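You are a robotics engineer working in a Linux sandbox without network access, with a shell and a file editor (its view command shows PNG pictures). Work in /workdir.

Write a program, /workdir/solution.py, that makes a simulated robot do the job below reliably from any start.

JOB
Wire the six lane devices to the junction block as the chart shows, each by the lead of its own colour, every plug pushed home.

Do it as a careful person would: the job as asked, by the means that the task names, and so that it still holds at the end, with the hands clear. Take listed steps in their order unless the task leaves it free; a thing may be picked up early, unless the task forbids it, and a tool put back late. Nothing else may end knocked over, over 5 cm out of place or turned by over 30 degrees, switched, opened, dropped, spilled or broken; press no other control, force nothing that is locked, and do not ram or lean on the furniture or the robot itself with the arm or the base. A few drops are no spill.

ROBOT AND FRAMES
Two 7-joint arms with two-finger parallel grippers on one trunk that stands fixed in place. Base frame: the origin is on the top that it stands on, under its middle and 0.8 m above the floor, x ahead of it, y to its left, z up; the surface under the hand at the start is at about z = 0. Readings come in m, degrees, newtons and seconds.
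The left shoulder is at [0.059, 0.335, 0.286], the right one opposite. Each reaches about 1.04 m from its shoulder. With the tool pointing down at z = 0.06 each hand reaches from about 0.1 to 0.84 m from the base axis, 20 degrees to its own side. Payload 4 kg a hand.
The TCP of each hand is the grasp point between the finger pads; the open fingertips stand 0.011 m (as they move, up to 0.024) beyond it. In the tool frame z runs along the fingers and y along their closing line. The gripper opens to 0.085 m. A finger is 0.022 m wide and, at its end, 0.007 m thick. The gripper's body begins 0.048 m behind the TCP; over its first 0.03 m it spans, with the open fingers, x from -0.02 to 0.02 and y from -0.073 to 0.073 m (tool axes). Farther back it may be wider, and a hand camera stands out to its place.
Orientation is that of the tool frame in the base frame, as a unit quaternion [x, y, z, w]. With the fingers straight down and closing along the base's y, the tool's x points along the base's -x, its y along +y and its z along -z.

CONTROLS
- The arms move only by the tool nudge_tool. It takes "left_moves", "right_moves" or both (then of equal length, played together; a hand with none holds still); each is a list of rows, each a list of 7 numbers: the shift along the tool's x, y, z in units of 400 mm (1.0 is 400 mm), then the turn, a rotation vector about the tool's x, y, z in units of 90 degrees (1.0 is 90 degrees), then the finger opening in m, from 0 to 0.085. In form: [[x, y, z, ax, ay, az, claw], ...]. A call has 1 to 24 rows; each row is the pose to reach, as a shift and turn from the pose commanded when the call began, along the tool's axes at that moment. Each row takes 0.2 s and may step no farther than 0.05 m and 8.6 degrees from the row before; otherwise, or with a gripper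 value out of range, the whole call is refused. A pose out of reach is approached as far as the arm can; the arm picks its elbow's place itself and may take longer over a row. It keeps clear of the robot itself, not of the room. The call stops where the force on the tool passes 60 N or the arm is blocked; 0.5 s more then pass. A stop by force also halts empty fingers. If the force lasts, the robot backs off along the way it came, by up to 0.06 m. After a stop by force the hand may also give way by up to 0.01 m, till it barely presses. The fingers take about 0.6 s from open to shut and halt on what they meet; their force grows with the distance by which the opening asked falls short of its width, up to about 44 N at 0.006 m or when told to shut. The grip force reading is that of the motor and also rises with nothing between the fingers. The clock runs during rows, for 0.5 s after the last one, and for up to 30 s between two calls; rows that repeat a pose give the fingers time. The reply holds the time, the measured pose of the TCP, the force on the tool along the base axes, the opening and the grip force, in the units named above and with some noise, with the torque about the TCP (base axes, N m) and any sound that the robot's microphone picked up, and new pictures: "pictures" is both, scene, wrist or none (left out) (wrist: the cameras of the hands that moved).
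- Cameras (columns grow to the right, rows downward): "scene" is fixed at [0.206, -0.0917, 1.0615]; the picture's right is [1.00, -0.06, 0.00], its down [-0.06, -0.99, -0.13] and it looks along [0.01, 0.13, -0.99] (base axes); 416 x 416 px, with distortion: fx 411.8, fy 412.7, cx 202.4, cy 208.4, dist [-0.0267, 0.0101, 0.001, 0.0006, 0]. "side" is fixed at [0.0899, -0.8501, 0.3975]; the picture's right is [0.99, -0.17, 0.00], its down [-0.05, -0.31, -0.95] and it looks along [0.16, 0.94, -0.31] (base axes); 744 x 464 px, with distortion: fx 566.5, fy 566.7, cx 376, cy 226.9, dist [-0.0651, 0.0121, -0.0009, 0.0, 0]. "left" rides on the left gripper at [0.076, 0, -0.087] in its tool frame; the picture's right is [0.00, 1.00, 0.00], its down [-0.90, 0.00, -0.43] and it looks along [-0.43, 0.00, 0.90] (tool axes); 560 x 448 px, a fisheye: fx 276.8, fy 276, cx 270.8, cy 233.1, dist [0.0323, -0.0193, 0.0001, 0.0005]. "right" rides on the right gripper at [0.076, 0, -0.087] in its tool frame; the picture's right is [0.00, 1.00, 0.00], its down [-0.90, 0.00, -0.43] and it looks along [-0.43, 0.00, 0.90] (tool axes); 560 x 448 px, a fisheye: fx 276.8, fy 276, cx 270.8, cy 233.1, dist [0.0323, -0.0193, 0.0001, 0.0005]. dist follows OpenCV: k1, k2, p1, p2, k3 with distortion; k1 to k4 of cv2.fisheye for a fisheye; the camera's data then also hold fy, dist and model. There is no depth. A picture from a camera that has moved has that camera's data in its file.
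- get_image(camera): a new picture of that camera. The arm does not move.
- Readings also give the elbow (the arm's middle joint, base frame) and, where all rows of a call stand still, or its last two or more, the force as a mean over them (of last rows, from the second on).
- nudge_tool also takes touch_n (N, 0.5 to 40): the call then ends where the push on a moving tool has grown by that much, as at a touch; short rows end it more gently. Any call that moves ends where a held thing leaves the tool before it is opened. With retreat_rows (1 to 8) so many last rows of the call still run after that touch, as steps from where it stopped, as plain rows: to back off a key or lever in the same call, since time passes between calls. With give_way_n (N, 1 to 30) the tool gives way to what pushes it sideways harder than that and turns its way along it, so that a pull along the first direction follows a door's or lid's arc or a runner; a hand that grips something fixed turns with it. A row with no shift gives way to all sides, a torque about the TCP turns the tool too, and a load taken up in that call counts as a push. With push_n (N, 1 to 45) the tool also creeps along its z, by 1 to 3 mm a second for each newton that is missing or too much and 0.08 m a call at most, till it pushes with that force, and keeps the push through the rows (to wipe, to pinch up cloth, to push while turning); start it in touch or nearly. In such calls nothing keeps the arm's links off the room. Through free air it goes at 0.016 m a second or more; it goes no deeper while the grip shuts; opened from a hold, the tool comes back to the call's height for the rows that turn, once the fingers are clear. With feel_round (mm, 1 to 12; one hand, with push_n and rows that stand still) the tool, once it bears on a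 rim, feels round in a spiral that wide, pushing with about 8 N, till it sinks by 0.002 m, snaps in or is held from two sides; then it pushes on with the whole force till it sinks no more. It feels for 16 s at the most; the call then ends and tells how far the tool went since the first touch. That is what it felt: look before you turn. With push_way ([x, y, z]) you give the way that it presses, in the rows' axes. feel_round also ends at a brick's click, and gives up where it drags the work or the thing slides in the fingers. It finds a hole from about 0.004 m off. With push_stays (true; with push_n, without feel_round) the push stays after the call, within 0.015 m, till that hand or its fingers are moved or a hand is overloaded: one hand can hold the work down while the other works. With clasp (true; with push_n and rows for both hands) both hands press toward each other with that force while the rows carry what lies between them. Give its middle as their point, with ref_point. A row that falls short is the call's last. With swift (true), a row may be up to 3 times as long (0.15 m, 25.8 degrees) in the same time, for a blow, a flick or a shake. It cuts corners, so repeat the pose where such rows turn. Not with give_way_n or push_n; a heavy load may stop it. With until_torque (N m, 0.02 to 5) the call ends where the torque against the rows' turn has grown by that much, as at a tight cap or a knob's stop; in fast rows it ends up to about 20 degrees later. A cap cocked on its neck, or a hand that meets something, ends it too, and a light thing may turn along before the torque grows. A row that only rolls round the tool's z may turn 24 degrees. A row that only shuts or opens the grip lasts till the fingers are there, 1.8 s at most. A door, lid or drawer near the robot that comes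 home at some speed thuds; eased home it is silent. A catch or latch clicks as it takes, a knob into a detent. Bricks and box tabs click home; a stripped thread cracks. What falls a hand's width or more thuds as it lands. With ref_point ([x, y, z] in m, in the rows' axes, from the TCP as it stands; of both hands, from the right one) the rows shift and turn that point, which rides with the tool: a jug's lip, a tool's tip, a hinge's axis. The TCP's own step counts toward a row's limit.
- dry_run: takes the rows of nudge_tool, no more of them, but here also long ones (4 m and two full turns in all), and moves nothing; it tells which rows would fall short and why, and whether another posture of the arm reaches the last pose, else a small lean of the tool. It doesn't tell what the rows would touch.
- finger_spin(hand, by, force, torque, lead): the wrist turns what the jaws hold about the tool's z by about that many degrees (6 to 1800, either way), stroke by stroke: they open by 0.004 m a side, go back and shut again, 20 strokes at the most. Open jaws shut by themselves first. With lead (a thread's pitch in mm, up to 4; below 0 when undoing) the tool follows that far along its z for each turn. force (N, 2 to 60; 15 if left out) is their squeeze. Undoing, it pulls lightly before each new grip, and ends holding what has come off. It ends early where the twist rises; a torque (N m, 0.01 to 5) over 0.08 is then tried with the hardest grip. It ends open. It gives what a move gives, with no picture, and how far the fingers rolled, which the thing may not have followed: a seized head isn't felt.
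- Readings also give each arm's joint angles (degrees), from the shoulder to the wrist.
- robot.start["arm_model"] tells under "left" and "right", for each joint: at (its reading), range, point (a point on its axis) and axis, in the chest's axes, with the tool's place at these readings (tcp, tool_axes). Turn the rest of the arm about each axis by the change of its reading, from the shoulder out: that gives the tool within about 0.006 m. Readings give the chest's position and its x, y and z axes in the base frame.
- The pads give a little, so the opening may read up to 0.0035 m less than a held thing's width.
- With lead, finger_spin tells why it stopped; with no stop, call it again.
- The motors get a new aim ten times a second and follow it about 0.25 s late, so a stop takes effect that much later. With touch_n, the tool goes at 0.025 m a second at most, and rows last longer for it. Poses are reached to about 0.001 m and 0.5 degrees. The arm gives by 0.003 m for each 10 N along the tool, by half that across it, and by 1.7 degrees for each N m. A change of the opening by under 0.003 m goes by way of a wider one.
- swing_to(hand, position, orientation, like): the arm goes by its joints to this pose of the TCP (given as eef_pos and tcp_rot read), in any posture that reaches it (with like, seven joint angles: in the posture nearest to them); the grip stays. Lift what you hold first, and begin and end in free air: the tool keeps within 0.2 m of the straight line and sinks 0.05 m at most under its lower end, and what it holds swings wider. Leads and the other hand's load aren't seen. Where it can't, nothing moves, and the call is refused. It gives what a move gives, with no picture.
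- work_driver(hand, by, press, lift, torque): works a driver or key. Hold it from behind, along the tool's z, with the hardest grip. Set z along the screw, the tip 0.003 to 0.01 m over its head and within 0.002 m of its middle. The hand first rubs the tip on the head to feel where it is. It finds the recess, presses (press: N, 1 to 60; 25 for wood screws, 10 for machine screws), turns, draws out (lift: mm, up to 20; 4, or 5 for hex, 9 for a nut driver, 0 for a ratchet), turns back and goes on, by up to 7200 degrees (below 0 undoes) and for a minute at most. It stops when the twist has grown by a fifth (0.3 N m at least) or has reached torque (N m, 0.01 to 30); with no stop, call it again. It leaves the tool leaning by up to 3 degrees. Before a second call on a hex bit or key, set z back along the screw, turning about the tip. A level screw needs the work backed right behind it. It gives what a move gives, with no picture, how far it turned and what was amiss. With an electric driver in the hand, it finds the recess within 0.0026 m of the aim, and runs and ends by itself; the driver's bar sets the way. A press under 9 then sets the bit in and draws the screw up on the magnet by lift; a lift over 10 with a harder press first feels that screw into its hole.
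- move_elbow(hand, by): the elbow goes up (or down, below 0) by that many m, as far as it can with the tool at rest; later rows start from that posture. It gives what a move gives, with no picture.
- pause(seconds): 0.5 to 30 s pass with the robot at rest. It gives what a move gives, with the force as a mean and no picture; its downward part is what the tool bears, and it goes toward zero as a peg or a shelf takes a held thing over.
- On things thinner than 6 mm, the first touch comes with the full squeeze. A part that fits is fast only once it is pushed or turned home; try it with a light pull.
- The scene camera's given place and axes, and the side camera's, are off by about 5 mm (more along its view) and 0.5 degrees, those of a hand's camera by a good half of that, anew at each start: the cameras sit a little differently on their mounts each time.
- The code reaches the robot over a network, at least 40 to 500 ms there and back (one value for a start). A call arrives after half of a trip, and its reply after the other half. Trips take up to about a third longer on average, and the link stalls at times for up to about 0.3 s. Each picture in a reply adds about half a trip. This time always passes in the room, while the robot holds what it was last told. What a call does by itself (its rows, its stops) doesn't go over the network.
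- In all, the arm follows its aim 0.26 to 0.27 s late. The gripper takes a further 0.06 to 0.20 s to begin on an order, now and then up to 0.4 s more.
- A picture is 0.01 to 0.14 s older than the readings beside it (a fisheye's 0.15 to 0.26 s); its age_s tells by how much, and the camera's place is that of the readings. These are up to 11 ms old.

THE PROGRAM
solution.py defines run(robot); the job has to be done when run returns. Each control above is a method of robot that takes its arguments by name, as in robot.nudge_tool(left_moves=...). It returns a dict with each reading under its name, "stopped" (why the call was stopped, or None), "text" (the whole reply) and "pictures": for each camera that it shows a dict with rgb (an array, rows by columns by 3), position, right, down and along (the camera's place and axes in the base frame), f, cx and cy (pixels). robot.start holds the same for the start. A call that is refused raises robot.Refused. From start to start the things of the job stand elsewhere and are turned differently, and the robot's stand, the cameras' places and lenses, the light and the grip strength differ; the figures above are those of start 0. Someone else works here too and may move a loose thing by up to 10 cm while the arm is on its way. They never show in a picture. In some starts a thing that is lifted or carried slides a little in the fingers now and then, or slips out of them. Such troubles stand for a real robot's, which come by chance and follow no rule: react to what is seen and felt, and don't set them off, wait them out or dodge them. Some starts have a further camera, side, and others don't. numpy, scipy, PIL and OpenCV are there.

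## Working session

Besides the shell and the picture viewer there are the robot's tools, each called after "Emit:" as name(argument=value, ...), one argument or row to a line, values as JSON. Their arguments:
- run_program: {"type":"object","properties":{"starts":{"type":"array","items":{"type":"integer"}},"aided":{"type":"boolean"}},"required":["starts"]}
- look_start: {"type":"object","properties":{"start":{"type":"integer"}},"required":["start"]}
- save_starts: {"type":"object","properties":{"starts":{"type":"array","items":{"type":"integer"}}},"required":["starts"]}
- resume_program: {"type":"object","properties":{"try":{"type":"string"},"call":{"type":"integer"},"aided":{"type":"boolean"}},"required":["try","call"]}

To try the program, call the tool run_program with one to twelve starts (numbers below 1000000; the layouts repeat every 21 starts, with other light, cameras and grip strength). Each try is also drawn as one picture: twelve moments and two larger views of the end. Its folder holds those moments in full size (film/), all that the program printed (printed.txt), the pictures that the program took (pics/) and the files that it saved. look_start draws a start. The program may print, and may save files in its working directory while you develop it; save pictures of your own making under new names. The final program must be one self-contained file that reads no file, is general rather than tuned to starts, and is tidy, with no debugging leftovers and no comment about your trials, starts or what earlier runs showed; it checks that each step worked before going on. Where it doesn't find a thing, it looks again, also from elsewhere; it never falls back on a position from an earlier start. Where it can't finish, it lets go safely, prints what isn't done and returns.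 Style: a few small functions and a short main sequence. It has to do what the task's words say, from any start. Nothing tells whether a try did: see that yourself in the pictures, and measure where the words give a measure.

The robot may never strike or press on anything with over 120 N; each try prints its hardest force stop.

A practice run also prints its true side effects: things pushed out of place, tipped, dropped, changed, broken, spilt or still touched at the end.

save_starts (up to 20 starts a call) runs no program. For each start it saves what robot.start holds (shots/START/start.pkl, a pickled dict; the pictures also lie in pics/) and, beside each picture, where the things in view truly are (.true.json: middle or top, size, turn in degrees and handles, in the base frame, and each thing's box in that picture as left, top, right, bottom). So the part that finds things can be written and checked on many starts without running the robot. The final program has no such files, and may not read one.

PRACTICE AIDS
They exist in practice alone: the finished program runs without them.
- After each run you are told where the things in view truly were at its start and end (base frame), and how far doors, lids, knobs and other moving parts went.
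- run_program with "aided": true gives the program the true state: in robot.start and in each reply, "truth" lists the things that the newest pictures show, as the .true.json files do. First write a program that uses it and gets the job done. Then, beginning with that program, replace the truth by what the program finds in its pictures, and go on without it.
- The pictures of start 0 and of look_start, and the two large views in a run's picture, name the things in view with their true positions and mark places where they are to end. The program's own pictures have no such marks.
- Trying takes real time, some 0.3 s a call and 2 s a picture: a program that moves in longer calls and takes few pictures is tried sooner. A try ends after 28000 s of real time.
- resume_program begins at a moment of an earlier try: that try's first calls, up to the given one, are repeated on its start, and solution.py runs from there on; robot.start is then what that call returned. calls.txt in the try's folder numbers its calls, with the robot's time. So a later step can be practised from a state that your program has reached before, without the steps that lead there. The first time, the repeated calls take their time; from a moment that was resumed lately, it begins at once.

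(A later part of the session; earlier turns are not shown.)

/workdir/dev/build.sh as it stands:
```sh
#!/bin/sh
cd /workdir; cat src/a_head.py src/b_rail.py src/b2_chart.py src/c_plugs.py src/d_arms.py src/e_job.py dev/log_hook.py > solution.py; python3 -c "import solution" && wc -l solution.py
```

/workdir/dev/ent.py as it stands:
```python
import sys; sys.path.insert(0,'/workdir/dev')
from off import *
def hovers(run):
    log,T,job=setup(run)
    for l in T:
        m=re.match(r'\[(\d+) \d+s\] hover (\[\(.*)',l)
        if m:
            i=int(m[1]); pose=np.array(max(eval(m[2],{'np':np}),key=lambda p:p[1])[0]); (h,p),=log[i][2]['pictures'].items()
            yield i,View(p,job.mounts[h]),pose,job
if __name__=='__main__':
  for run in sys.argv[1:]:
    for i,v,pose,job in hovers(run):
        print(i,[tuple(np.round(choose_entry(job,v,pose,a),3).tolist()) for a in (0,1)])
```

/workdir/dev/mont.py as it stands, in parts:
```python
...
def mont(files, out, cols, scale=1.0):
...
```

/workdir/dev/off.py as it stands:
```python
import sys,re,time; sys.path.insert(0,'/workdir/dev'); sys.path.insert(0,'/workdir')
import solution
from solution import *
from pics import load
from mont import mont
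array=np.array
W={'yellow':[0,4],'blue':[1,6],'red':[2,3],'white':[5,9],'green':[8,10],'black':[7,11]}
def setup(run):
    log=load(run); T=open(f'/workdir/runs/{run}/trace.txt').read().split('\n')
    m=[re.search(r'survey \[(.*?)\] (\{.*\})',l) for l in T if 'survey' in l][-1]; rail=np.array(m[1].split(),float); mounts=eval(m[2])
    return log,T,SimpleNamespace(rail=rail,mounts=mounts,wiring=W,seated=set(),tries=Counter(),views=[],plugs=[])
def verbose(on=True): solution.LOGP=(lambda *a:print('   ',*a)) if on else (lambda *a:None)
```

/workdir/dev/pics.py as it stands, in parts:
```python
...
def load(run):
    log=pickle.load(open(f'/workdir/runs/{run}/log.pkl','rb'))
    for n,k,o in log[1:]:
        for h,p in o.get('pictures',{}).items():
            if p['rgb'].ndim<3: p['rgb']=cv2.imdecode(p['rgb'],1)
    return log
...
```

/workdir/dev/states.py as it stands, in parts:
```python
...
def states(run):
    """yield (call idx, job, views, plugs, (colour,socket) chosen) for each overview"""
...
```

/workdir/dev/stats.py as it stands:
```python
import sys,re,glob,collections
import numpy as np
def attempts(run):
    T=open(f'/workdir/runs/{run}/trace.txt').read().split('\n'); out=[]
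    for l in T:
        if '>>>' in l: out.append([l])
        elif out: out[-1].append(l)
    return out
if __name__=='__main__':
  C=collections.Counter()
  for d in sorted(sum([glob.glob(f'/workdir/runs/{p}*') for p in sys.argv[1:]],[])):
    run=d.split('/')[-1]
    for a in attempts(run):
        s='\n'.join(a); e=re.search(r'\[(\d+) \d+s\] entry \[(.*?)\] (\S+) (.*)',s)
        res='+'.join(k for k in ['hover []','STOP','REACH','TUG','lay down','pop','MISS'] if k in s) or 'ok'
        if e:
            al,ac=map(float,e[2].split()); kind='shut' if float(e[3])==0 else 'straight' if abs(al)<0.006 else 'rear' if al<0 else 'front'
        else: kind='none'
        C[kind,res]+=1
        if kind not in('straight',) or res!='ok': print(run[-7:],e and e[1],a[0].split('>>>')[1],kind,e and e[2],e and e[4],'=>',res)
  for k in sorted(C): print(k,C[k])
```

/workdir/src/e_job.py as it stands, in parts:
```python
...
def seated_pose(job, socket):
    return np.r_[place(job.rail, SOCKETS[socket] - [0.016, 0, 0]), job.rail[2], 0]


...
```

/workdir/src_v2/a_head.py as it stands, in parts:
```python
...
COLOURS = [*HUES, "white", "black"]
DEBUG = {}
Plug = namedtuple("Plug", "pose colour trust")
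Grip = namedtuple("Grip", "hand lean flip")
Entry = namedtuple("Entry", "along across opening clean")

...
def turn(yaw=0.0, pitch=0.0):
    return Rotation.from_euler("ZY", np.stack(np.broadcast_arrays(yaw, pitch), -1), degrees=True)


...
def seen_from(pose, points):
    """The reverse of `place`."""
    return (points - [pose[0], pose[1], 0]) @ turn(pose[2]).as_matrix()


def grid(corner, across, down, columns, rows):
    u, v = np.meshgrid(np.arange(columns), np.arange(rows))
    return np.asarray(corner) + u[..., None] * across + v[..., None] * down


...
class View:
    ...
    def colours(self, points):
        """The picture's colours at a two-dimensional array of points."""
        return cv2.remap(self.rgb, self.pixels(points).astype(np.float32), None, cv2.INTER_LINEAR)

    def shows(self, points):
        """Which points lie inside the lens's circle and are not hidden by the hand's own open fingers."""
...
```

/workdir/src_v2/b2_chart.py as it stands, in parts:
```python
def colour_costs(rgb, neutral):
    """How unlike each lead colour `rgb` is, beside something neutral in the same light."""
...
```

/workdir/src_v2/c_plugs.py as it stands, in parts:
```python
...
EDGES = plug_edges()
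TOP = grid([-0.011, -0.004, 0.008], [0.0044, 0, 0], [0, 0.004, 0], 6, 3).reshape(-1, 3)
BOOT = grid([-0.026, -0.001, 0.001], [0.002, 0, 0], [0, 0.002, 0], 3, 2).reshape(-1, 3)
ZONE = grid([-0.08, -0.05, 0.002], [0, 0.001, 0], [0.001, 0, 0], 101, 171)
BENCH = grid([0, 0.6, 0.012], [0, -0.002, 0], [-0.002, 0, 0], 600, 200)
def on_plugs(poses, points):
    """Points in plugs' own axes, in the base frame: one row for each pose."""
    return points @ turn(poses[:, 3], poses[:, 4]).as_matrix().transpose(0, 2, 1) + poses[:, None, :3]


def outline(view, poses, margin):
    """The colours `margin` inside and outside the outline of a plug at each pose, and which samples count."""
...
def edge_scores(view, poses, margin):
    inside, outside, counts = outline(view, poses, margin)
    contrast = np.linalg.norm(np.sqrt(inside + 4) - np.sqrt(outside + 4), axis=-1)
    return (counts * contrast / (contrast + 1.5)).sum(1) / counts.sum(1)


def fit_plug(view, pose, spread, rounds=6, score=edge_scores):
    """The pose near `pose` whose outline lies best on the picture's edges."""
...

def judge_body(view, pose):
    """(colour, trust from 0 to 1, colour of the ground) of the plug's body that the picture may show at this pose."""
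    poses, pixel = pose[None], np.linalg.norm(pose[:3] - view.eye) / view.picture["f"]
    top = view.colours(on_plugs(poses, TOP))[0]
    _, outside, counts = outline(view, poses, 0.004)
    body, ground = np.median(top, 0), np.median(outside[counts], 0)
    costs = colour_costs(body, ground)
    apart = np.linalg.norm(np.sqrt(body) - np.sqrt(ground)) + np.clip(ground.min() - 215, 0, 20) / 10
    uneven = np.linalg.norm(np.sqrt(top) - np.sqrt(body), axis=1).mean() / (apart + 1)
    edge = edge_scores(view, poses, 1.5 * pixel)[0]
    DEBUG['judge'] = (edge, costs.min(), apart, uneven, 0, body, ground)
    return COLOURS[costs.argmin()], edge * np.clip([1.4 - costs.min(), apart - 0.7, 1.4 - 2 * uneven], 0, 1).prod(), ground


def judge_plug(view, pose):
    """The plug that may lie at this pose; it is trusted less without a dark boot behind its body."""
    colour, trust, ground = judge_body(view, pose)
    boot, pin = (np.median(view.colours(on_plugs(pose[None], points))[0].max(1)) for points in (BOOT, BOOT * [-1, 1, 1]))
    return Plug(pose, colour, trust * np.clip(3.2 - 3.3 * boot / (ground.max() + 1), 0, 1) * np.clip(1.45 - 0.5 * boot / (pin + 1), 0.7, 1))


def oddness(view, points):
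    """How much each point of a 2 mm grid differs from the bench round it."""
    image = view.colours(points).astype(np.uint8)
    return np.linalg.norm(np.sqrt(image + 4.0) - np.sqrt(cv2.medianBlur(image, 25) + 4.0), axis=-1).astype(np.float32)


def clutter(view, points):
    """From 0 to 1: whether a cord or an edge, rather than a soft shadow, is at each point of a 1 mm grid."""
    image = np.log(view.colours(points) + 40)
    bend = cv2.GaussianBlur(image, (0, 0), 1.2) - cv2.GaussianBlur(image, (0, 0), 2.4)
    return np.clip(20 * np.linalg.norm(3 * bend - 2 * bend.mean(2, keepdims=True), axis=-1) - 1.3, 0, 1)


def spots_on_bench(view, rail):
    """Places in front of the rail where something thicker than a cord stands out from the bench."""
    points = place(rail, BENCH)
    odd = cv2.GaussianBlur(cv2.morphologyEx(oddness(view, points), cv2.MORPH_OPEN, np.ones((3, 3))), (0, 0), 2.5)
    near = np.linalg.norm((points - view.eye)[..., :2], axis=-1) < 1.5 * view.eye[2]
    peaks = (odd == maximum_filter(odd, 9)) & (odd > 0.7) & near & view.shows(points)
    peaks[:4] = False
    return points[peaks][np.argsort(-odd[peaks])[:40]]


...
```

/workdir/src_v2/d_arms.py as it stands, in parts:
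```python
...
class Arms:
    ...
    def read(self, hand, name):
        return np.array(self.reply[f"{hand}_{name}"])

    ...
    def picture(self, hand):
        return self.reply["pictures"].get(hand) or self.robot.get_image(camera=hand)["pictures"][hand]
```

View /tmp/m1.png

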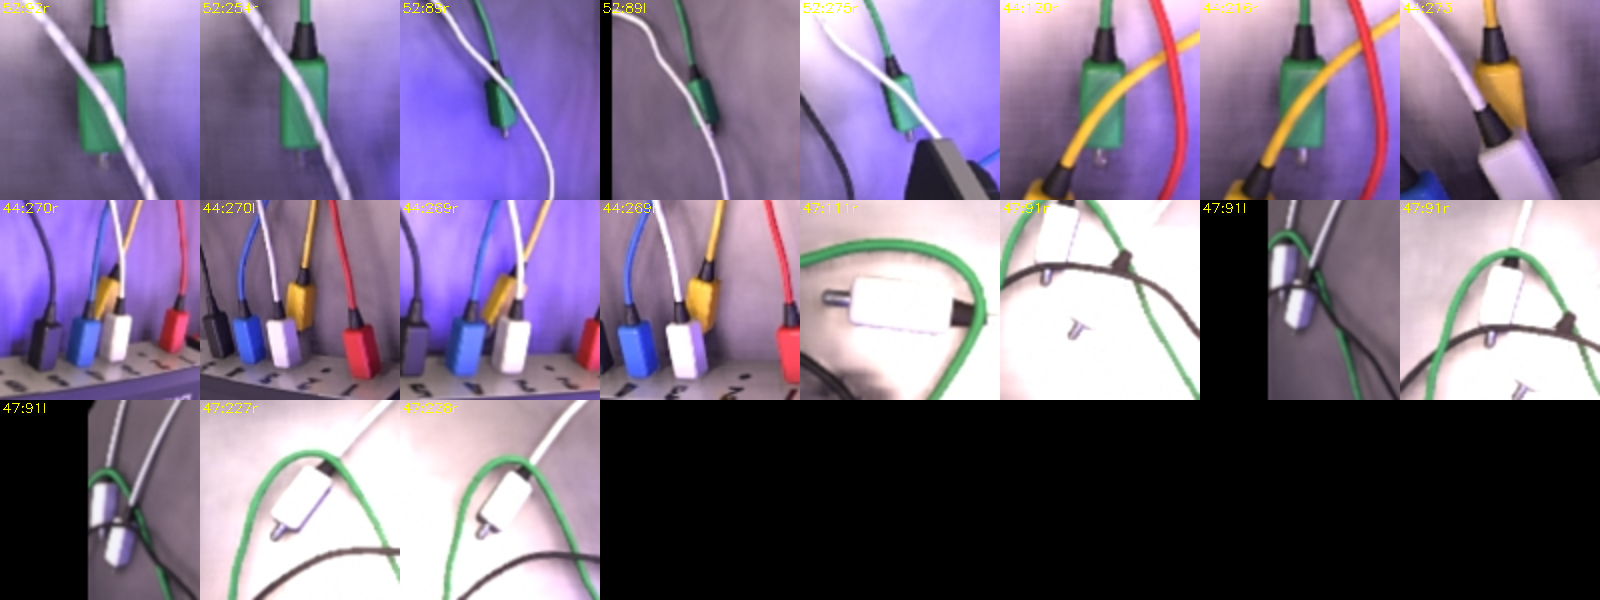

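```bash
cd /workdir && cat > /tmp/cs.py <<'E'
import sys; sys.path.insert(0,'/workdir/dev')
from states import *
import glob,pickle
rows=[]
for d in sorted(glob.glob('/workdir/runs/01[01]_*')):
    run=d.split('/')[-1]
    for n,(i,job,views,plugs,ch) in enumerate(states(run)):
        if n%2: continue
        items=[(p.colour,p.pose,0) for p in plugs if p.trust>0.6]+[(c,seated_pose(job,s),1) for c in W for s in W[c] if s in job.seated]
        for v in views[:2]:
            for c,pose,seat in items:
                if v.shows(pose[:3]) and np.linalg.norm((pose[:3]-v.eye)[:2])<0.3:
                    pose=fit_plug(v,pose,[0.001,0.001,0,2,0],3); name,t,_=judge_body(v,pose); e,_,_,u,_,body,gr=DEBUG['judge']
                    if e>0.5 and u<0.3: rows.append((c,name,seat,run,i,body,gr,pose))
pickle.dump(rows,open('/tmp/cs.pkl','wb'))
E
python3 /tmp/cs.py; cat > /tmp/cs2.py <<'E'
import pickle,numpy as np,cv2
rows=pickle.load(open('/tmp/cs.pkl','rb')); print(len(rows),[(r[0],r[1],r[2],r[3][-2:],r[4]) for r in rows if r[0]!=r[1]][:30])
C={'red':(0,0,255),'yellow':(0,200,255),'green':(0,160,0),'blue':(255,0,0),'white':(200,0,200),'black':(0,0,0)}
ims=[]
for w in (0.5,):
  im=np.full((700,700,3),255,np.uint8); im2=im.copy()
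  for r in (0.1,0.3,0.5): cv2.circle(im,(350,350),int(r*200),(200,200,200))
  for c,name,seat,run,i,body,gr,pose in rows:
    t=np.log(body+25)-w*np.log(gr+25); ch=complex(t[0]-(t[1]+t[2])/2,0.866*(t[1]-t[2]))
    cv2.circle(im,(int(350+200*ch.real),int(350-200*ch.imag)),2,C[c],-1 if not seat else 1)
    cv2.circle(im2,(int(400*abs(ch)),int(690-250*body.sum()/gr.sum())),2,C[c],-1 if not seat else 1)
  for y in (0.7,0.95): cv2.line(im2,(0,int(690-250*y)),(700,int(690-250*y)),(200,200,200))
  for x in (0.1,0.3,0.5): cv2.line(im2,(int(400*x),0),(int(400*x),700),(200,200,200))
  ims+=[im,im2]
cv2.imwrite('/tmp/m1.png',np.hstack(ims))
E
python3 /tmp/cs2.py
```

```text
1415 [('black', 'blue', 1, '42', 132), ('black', 'blue', 1, '42', 167), ('black', 'blue', 1, '42', 198), ('black', 'blue', 1, '46', 180), ('black', 'blue', 1, '43', 134), ('black', 'blue', 1, '43', 167), ('yellow', 'white', 1, '44', 98), ('black', 'blue', 1, '44', 157), ('black', 'blue', 1, '44', 187), ('black', 'blue', 1, '44', 213), ('black', 'blue', 1, '44', 269), ('black', 'blue', 1, '45', 133), ('black', 'blue', 1, '47', 95), ('black', 'blue', 1, '47', 135), ('black', 'white', 1, '47', 135), ('black', 'blue', 1, '47', 166), ('black', 'white', 1, '47', 166), ('black', 'blue', 1, '47', 202), ('black', 'white', 1, '47', 202), ('black', 'blue', 1, '47', 227), ('black', 'white', 1, '47', 227), ('black', 'blue', 1, '47', 257), ('black', 'white', 1, '47', 257), ('black', 'blue', 1, '48', 167), ('black', 'blue', 1, '49', 134), ('black', 'blue', 1, '49', 165), ('yellow', 'white', 1, '50', 108), ('yellow', 'white', 1, '50', 171), ('yellow', 'white', 1, '50', 203), ('black', 'blue', 1, '51', 134)]
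```

View /tmp/m1.png

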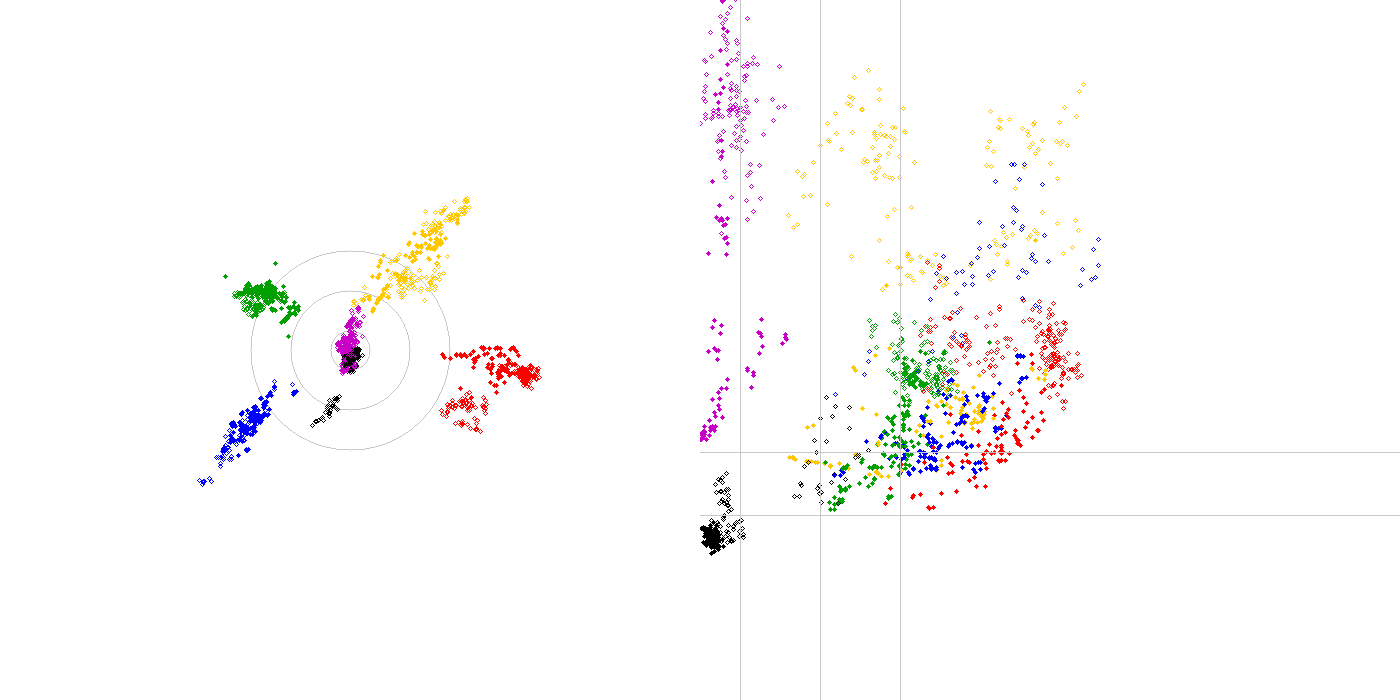

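```bash
cd /workdir && python3 - <<'E'
p='src/a_head.py'; s=open(p).read()
s=s.replace('Entry = namedtuple("Entry", "along across opening clean")','Entry = namedtuple("Entry", "path opening behind")   # behind: how far from the plug its cord is taken, or 0')
open(p,'w').write(s)

p='src/c_plugs.py'; s=open(p).read()
s=s.replace("ZONE = grid([-0.08, -0.05, 0.002], [0, 0.001, 0], [0.001, 0, 0], 101, 171)","""ZONE = grid([-0.15, -0.09, 0], [0, 0.001, 0], [0.001, 0, 0], 181, 241)""")
s=s.replace('''    return points @ turn(poses[:, 3], poses[:, 4]).as_matrix().transpose(0, 2, 1) + poses[:, None, :3]
''','''    return np.asarray(points) @ turn(poses[:, 3], poses[:, 4]).as_matrix().transpose(0, 2, 1) + poses[:, None, :3]


def moved(pose, along, across=0.0):
    return np.r_[on_plugs(pose[None], [[along, across, 0]])[0, 0], pose[3:]]
''')
a=s.index('def judge_body'); b=s.index('def oddness')
s=s[:a]+'''def judge_body(view, pose):
    """(colour, trust from 0 to 1, colour of the ground) of the plug's body that the picture may show at this pose."""
    poses, pixel = pose[None], np.linalg.norm(pose[:3] - view.eye) / view.picture["f"]
    top = view.colours(on_plugs(poses, TOP))[0]
    _, outside, counts = outline(view, poses, 0.004)
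    body, ground = np.median(top, 0), np.median(outside[counts], 0)
    costs = colour_costs(body, ground)
    apart = np.linalg.norm(np.sqrt(body) - np.sqrt(ground)) + np.clip(ground.min() - 215, 0, 20) / 10
    uneven = np.linalg.norm(np.sqrt(top) - np.sqrt(body), axis=1) / (apart + 1)
    edge = edge_scores(view, poses, 1.5 * pixel)[0]
    DEBUG['judge'] = (edge, costs.min(), apart, uneven.mean(), np.median(uneven), body, ground)
    doubts = [1.4 - costs.min(), apart - 0.7, 1.5 - 2.5 * np.median(uneven), max(1.2 - uneven.mean(), 0.75)]
    return COLOURS[costs.argmin()], edge * np.clip(doubts, 0, 1).prod(), ground


def follow_cord(view, pose, steps):
    """Poses 6 mm apart along the cord behind a plug, and how clearly its colour shows at each, up to 1."""
    own = np.sqrt(np.median(view.colours(on_plugs(pose[None], TOP))[0], 0))
    paths, scores = np.r_[moved(pose, -0.028) - [0, 0, 0.003, 0, 0], 0][None, None], np.zeros(1)
    for _ in range(steps):
        bends = np.tile([-40, -26, -15, -6, 0, 6, 15, 26, 40], len(paths))
        paths, scores = np.repeat(paths, 9, 0), np.repeat(scores, 9)
        ends = paths[:, -1] + np.outer(bends, [0, 0, 0, 1, 0, 0])
        probes = on_plugs(ends, [[-0.006, 0, 0], [-0.006, -0.004, 0], [-0.006, 0.004, 0]])
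        unlike = np.linalg.norm(np.sqrt(view.colours(probes)) - own, axis=-1)
        ends[:, :3], ends[:, 5] = probes[:, 0], np.tanh((unlike[:, 1:].min(1) - 1.5 * unlike[:, 0] + 1) / 2)
        scores += ends[:, 5] - (bends / 30) ** 2
        keep = np.argsort(-scores)[:100]
        paths, scores = np.concatenate([paths, ends[:, None]], 1)[keep], scores[keep]
    return paths[0, 1:, :5], paths[0, 1:, 5]


def judge_plug(view, pose):
    """The plug that may lie at this pose; it is trusted less without a dark boot and a cord behind its body."""
    colour, trust, ground = judge_body(view, pose)
    if trust > 0.2:
        boot, pin = (np.median(view.colours(on_plugs(pose[None], points))[0].max(1)) for points in (BOOT, BOOT * [-1, 1, 1]))
        cord = np.maximum(follow_cord(view, pose, 6)[1], 0).mean()
        trust *= np.clip(3.2 - 3.3 * boot / (ground.max() + 1), 0.6 * cord, 1) * np.clip(1.45 - 0.5 * boot / (pin + 1), 0.7, 1)
        trust *= min(0.7 + 0.4 * cord, 1)
    return Plug(pose, colour, trust)


'''+s[b:]
s=s.replace('''def spots_on_bench(view, rail):''','''def strangers(view, pose, cord):
    """The clutter in the ZONE round a plug, without the plug's own edges and these points of its own cord."""
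    def cells(points):
        flat = view.eye + (points - view.eye) * (view.eye[2] - pose[2]) / (view.eye[2] - points[:, 2:])
        return np.int32(np.round(1000 * (seen_from(pose[[0, 1, 3]], flat) - ZONE[0, 0])[:, 1::-1]))

    own = np.zeros(ZONE.shape[:2], np.uint8)
    for points, radius in [(on_plugs(pose[None], EDGES[0])[0], 8), (moved(pose, 0.022)[None, :3], 8), (cord, 7)]:
        for cell in cells(points):
            cv2.circle(own, cell.tolist(), radius, 1, -1)
    cv2.fillConvexPoly(own, cv2.convexHull(cells(on_plugs(pose[None], TOP * [0.8, 0.5, 1])[0])), 0)
    points = on_plugs(pose[None], ZONE.reshape(-1, 3)).reshape(ZONE.shape)
    return np.where(view.shows(points), clutter(view, points) * (1 - own), 0.1).astype(np.float32)


def spots_on_bench(view, rail):''')
open(p,'w').write(s)
E
sh dev/build.sh; cat > /tmp/fc.py <<'E'
import sys; sys.path.insert(0,'/workdir/dev')
from off import *
from ent import hovers
if __name__=='__main__':
  ims=[]
  for run in sys.argv[1:]:
    for i,v,pose,job in hovers(run):
        P,c=follow_cord(v,pose,18)
        b=strangers(v,pose,P[c>0.3,:3])
        im=v.colours(on_plugs(pose[None],ZONE.reshape(-1,3)).reshape(ZONE.shape)).astype(np.uint8)[:,:,::-1].copy()
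        im=(im*(1-0.8*b[...,None])+0.8*b[...,None]*np.array([255,255,0])).astype(np.uint8)
        q=seen_from(pose[[0,1,3]],P[:,:3])
        for a,k in zip(q,c): cv2.circle(im,(int(round((a[1]+0.09)*1000)),int(round((a[0]+0.15)*1000))),1,(255,0,255) if k>0.3 else (0,0,0),-1)
        im=im[20:225,30:151].copy()
        cv2.putText(im,f'{run[-2:]}:{i}',(2,12),0,0.4,(0,0,255),1); cv2.putText(im,f'{judge_plug(v,pose).trust:.2f} {judge_plug(v,pose+[0,0,0,180,0]).trust:.2f}',(2,200),0,0.45,(0,255,255),1)
        ims.append(im)
  mont(ims,'/tmp/m1.png',14,1.0)
E
python3 /tmp/fc.py 011_start44 011_start47 011_start52 011_start49 011_start45
```

```text
881 solution.py
```

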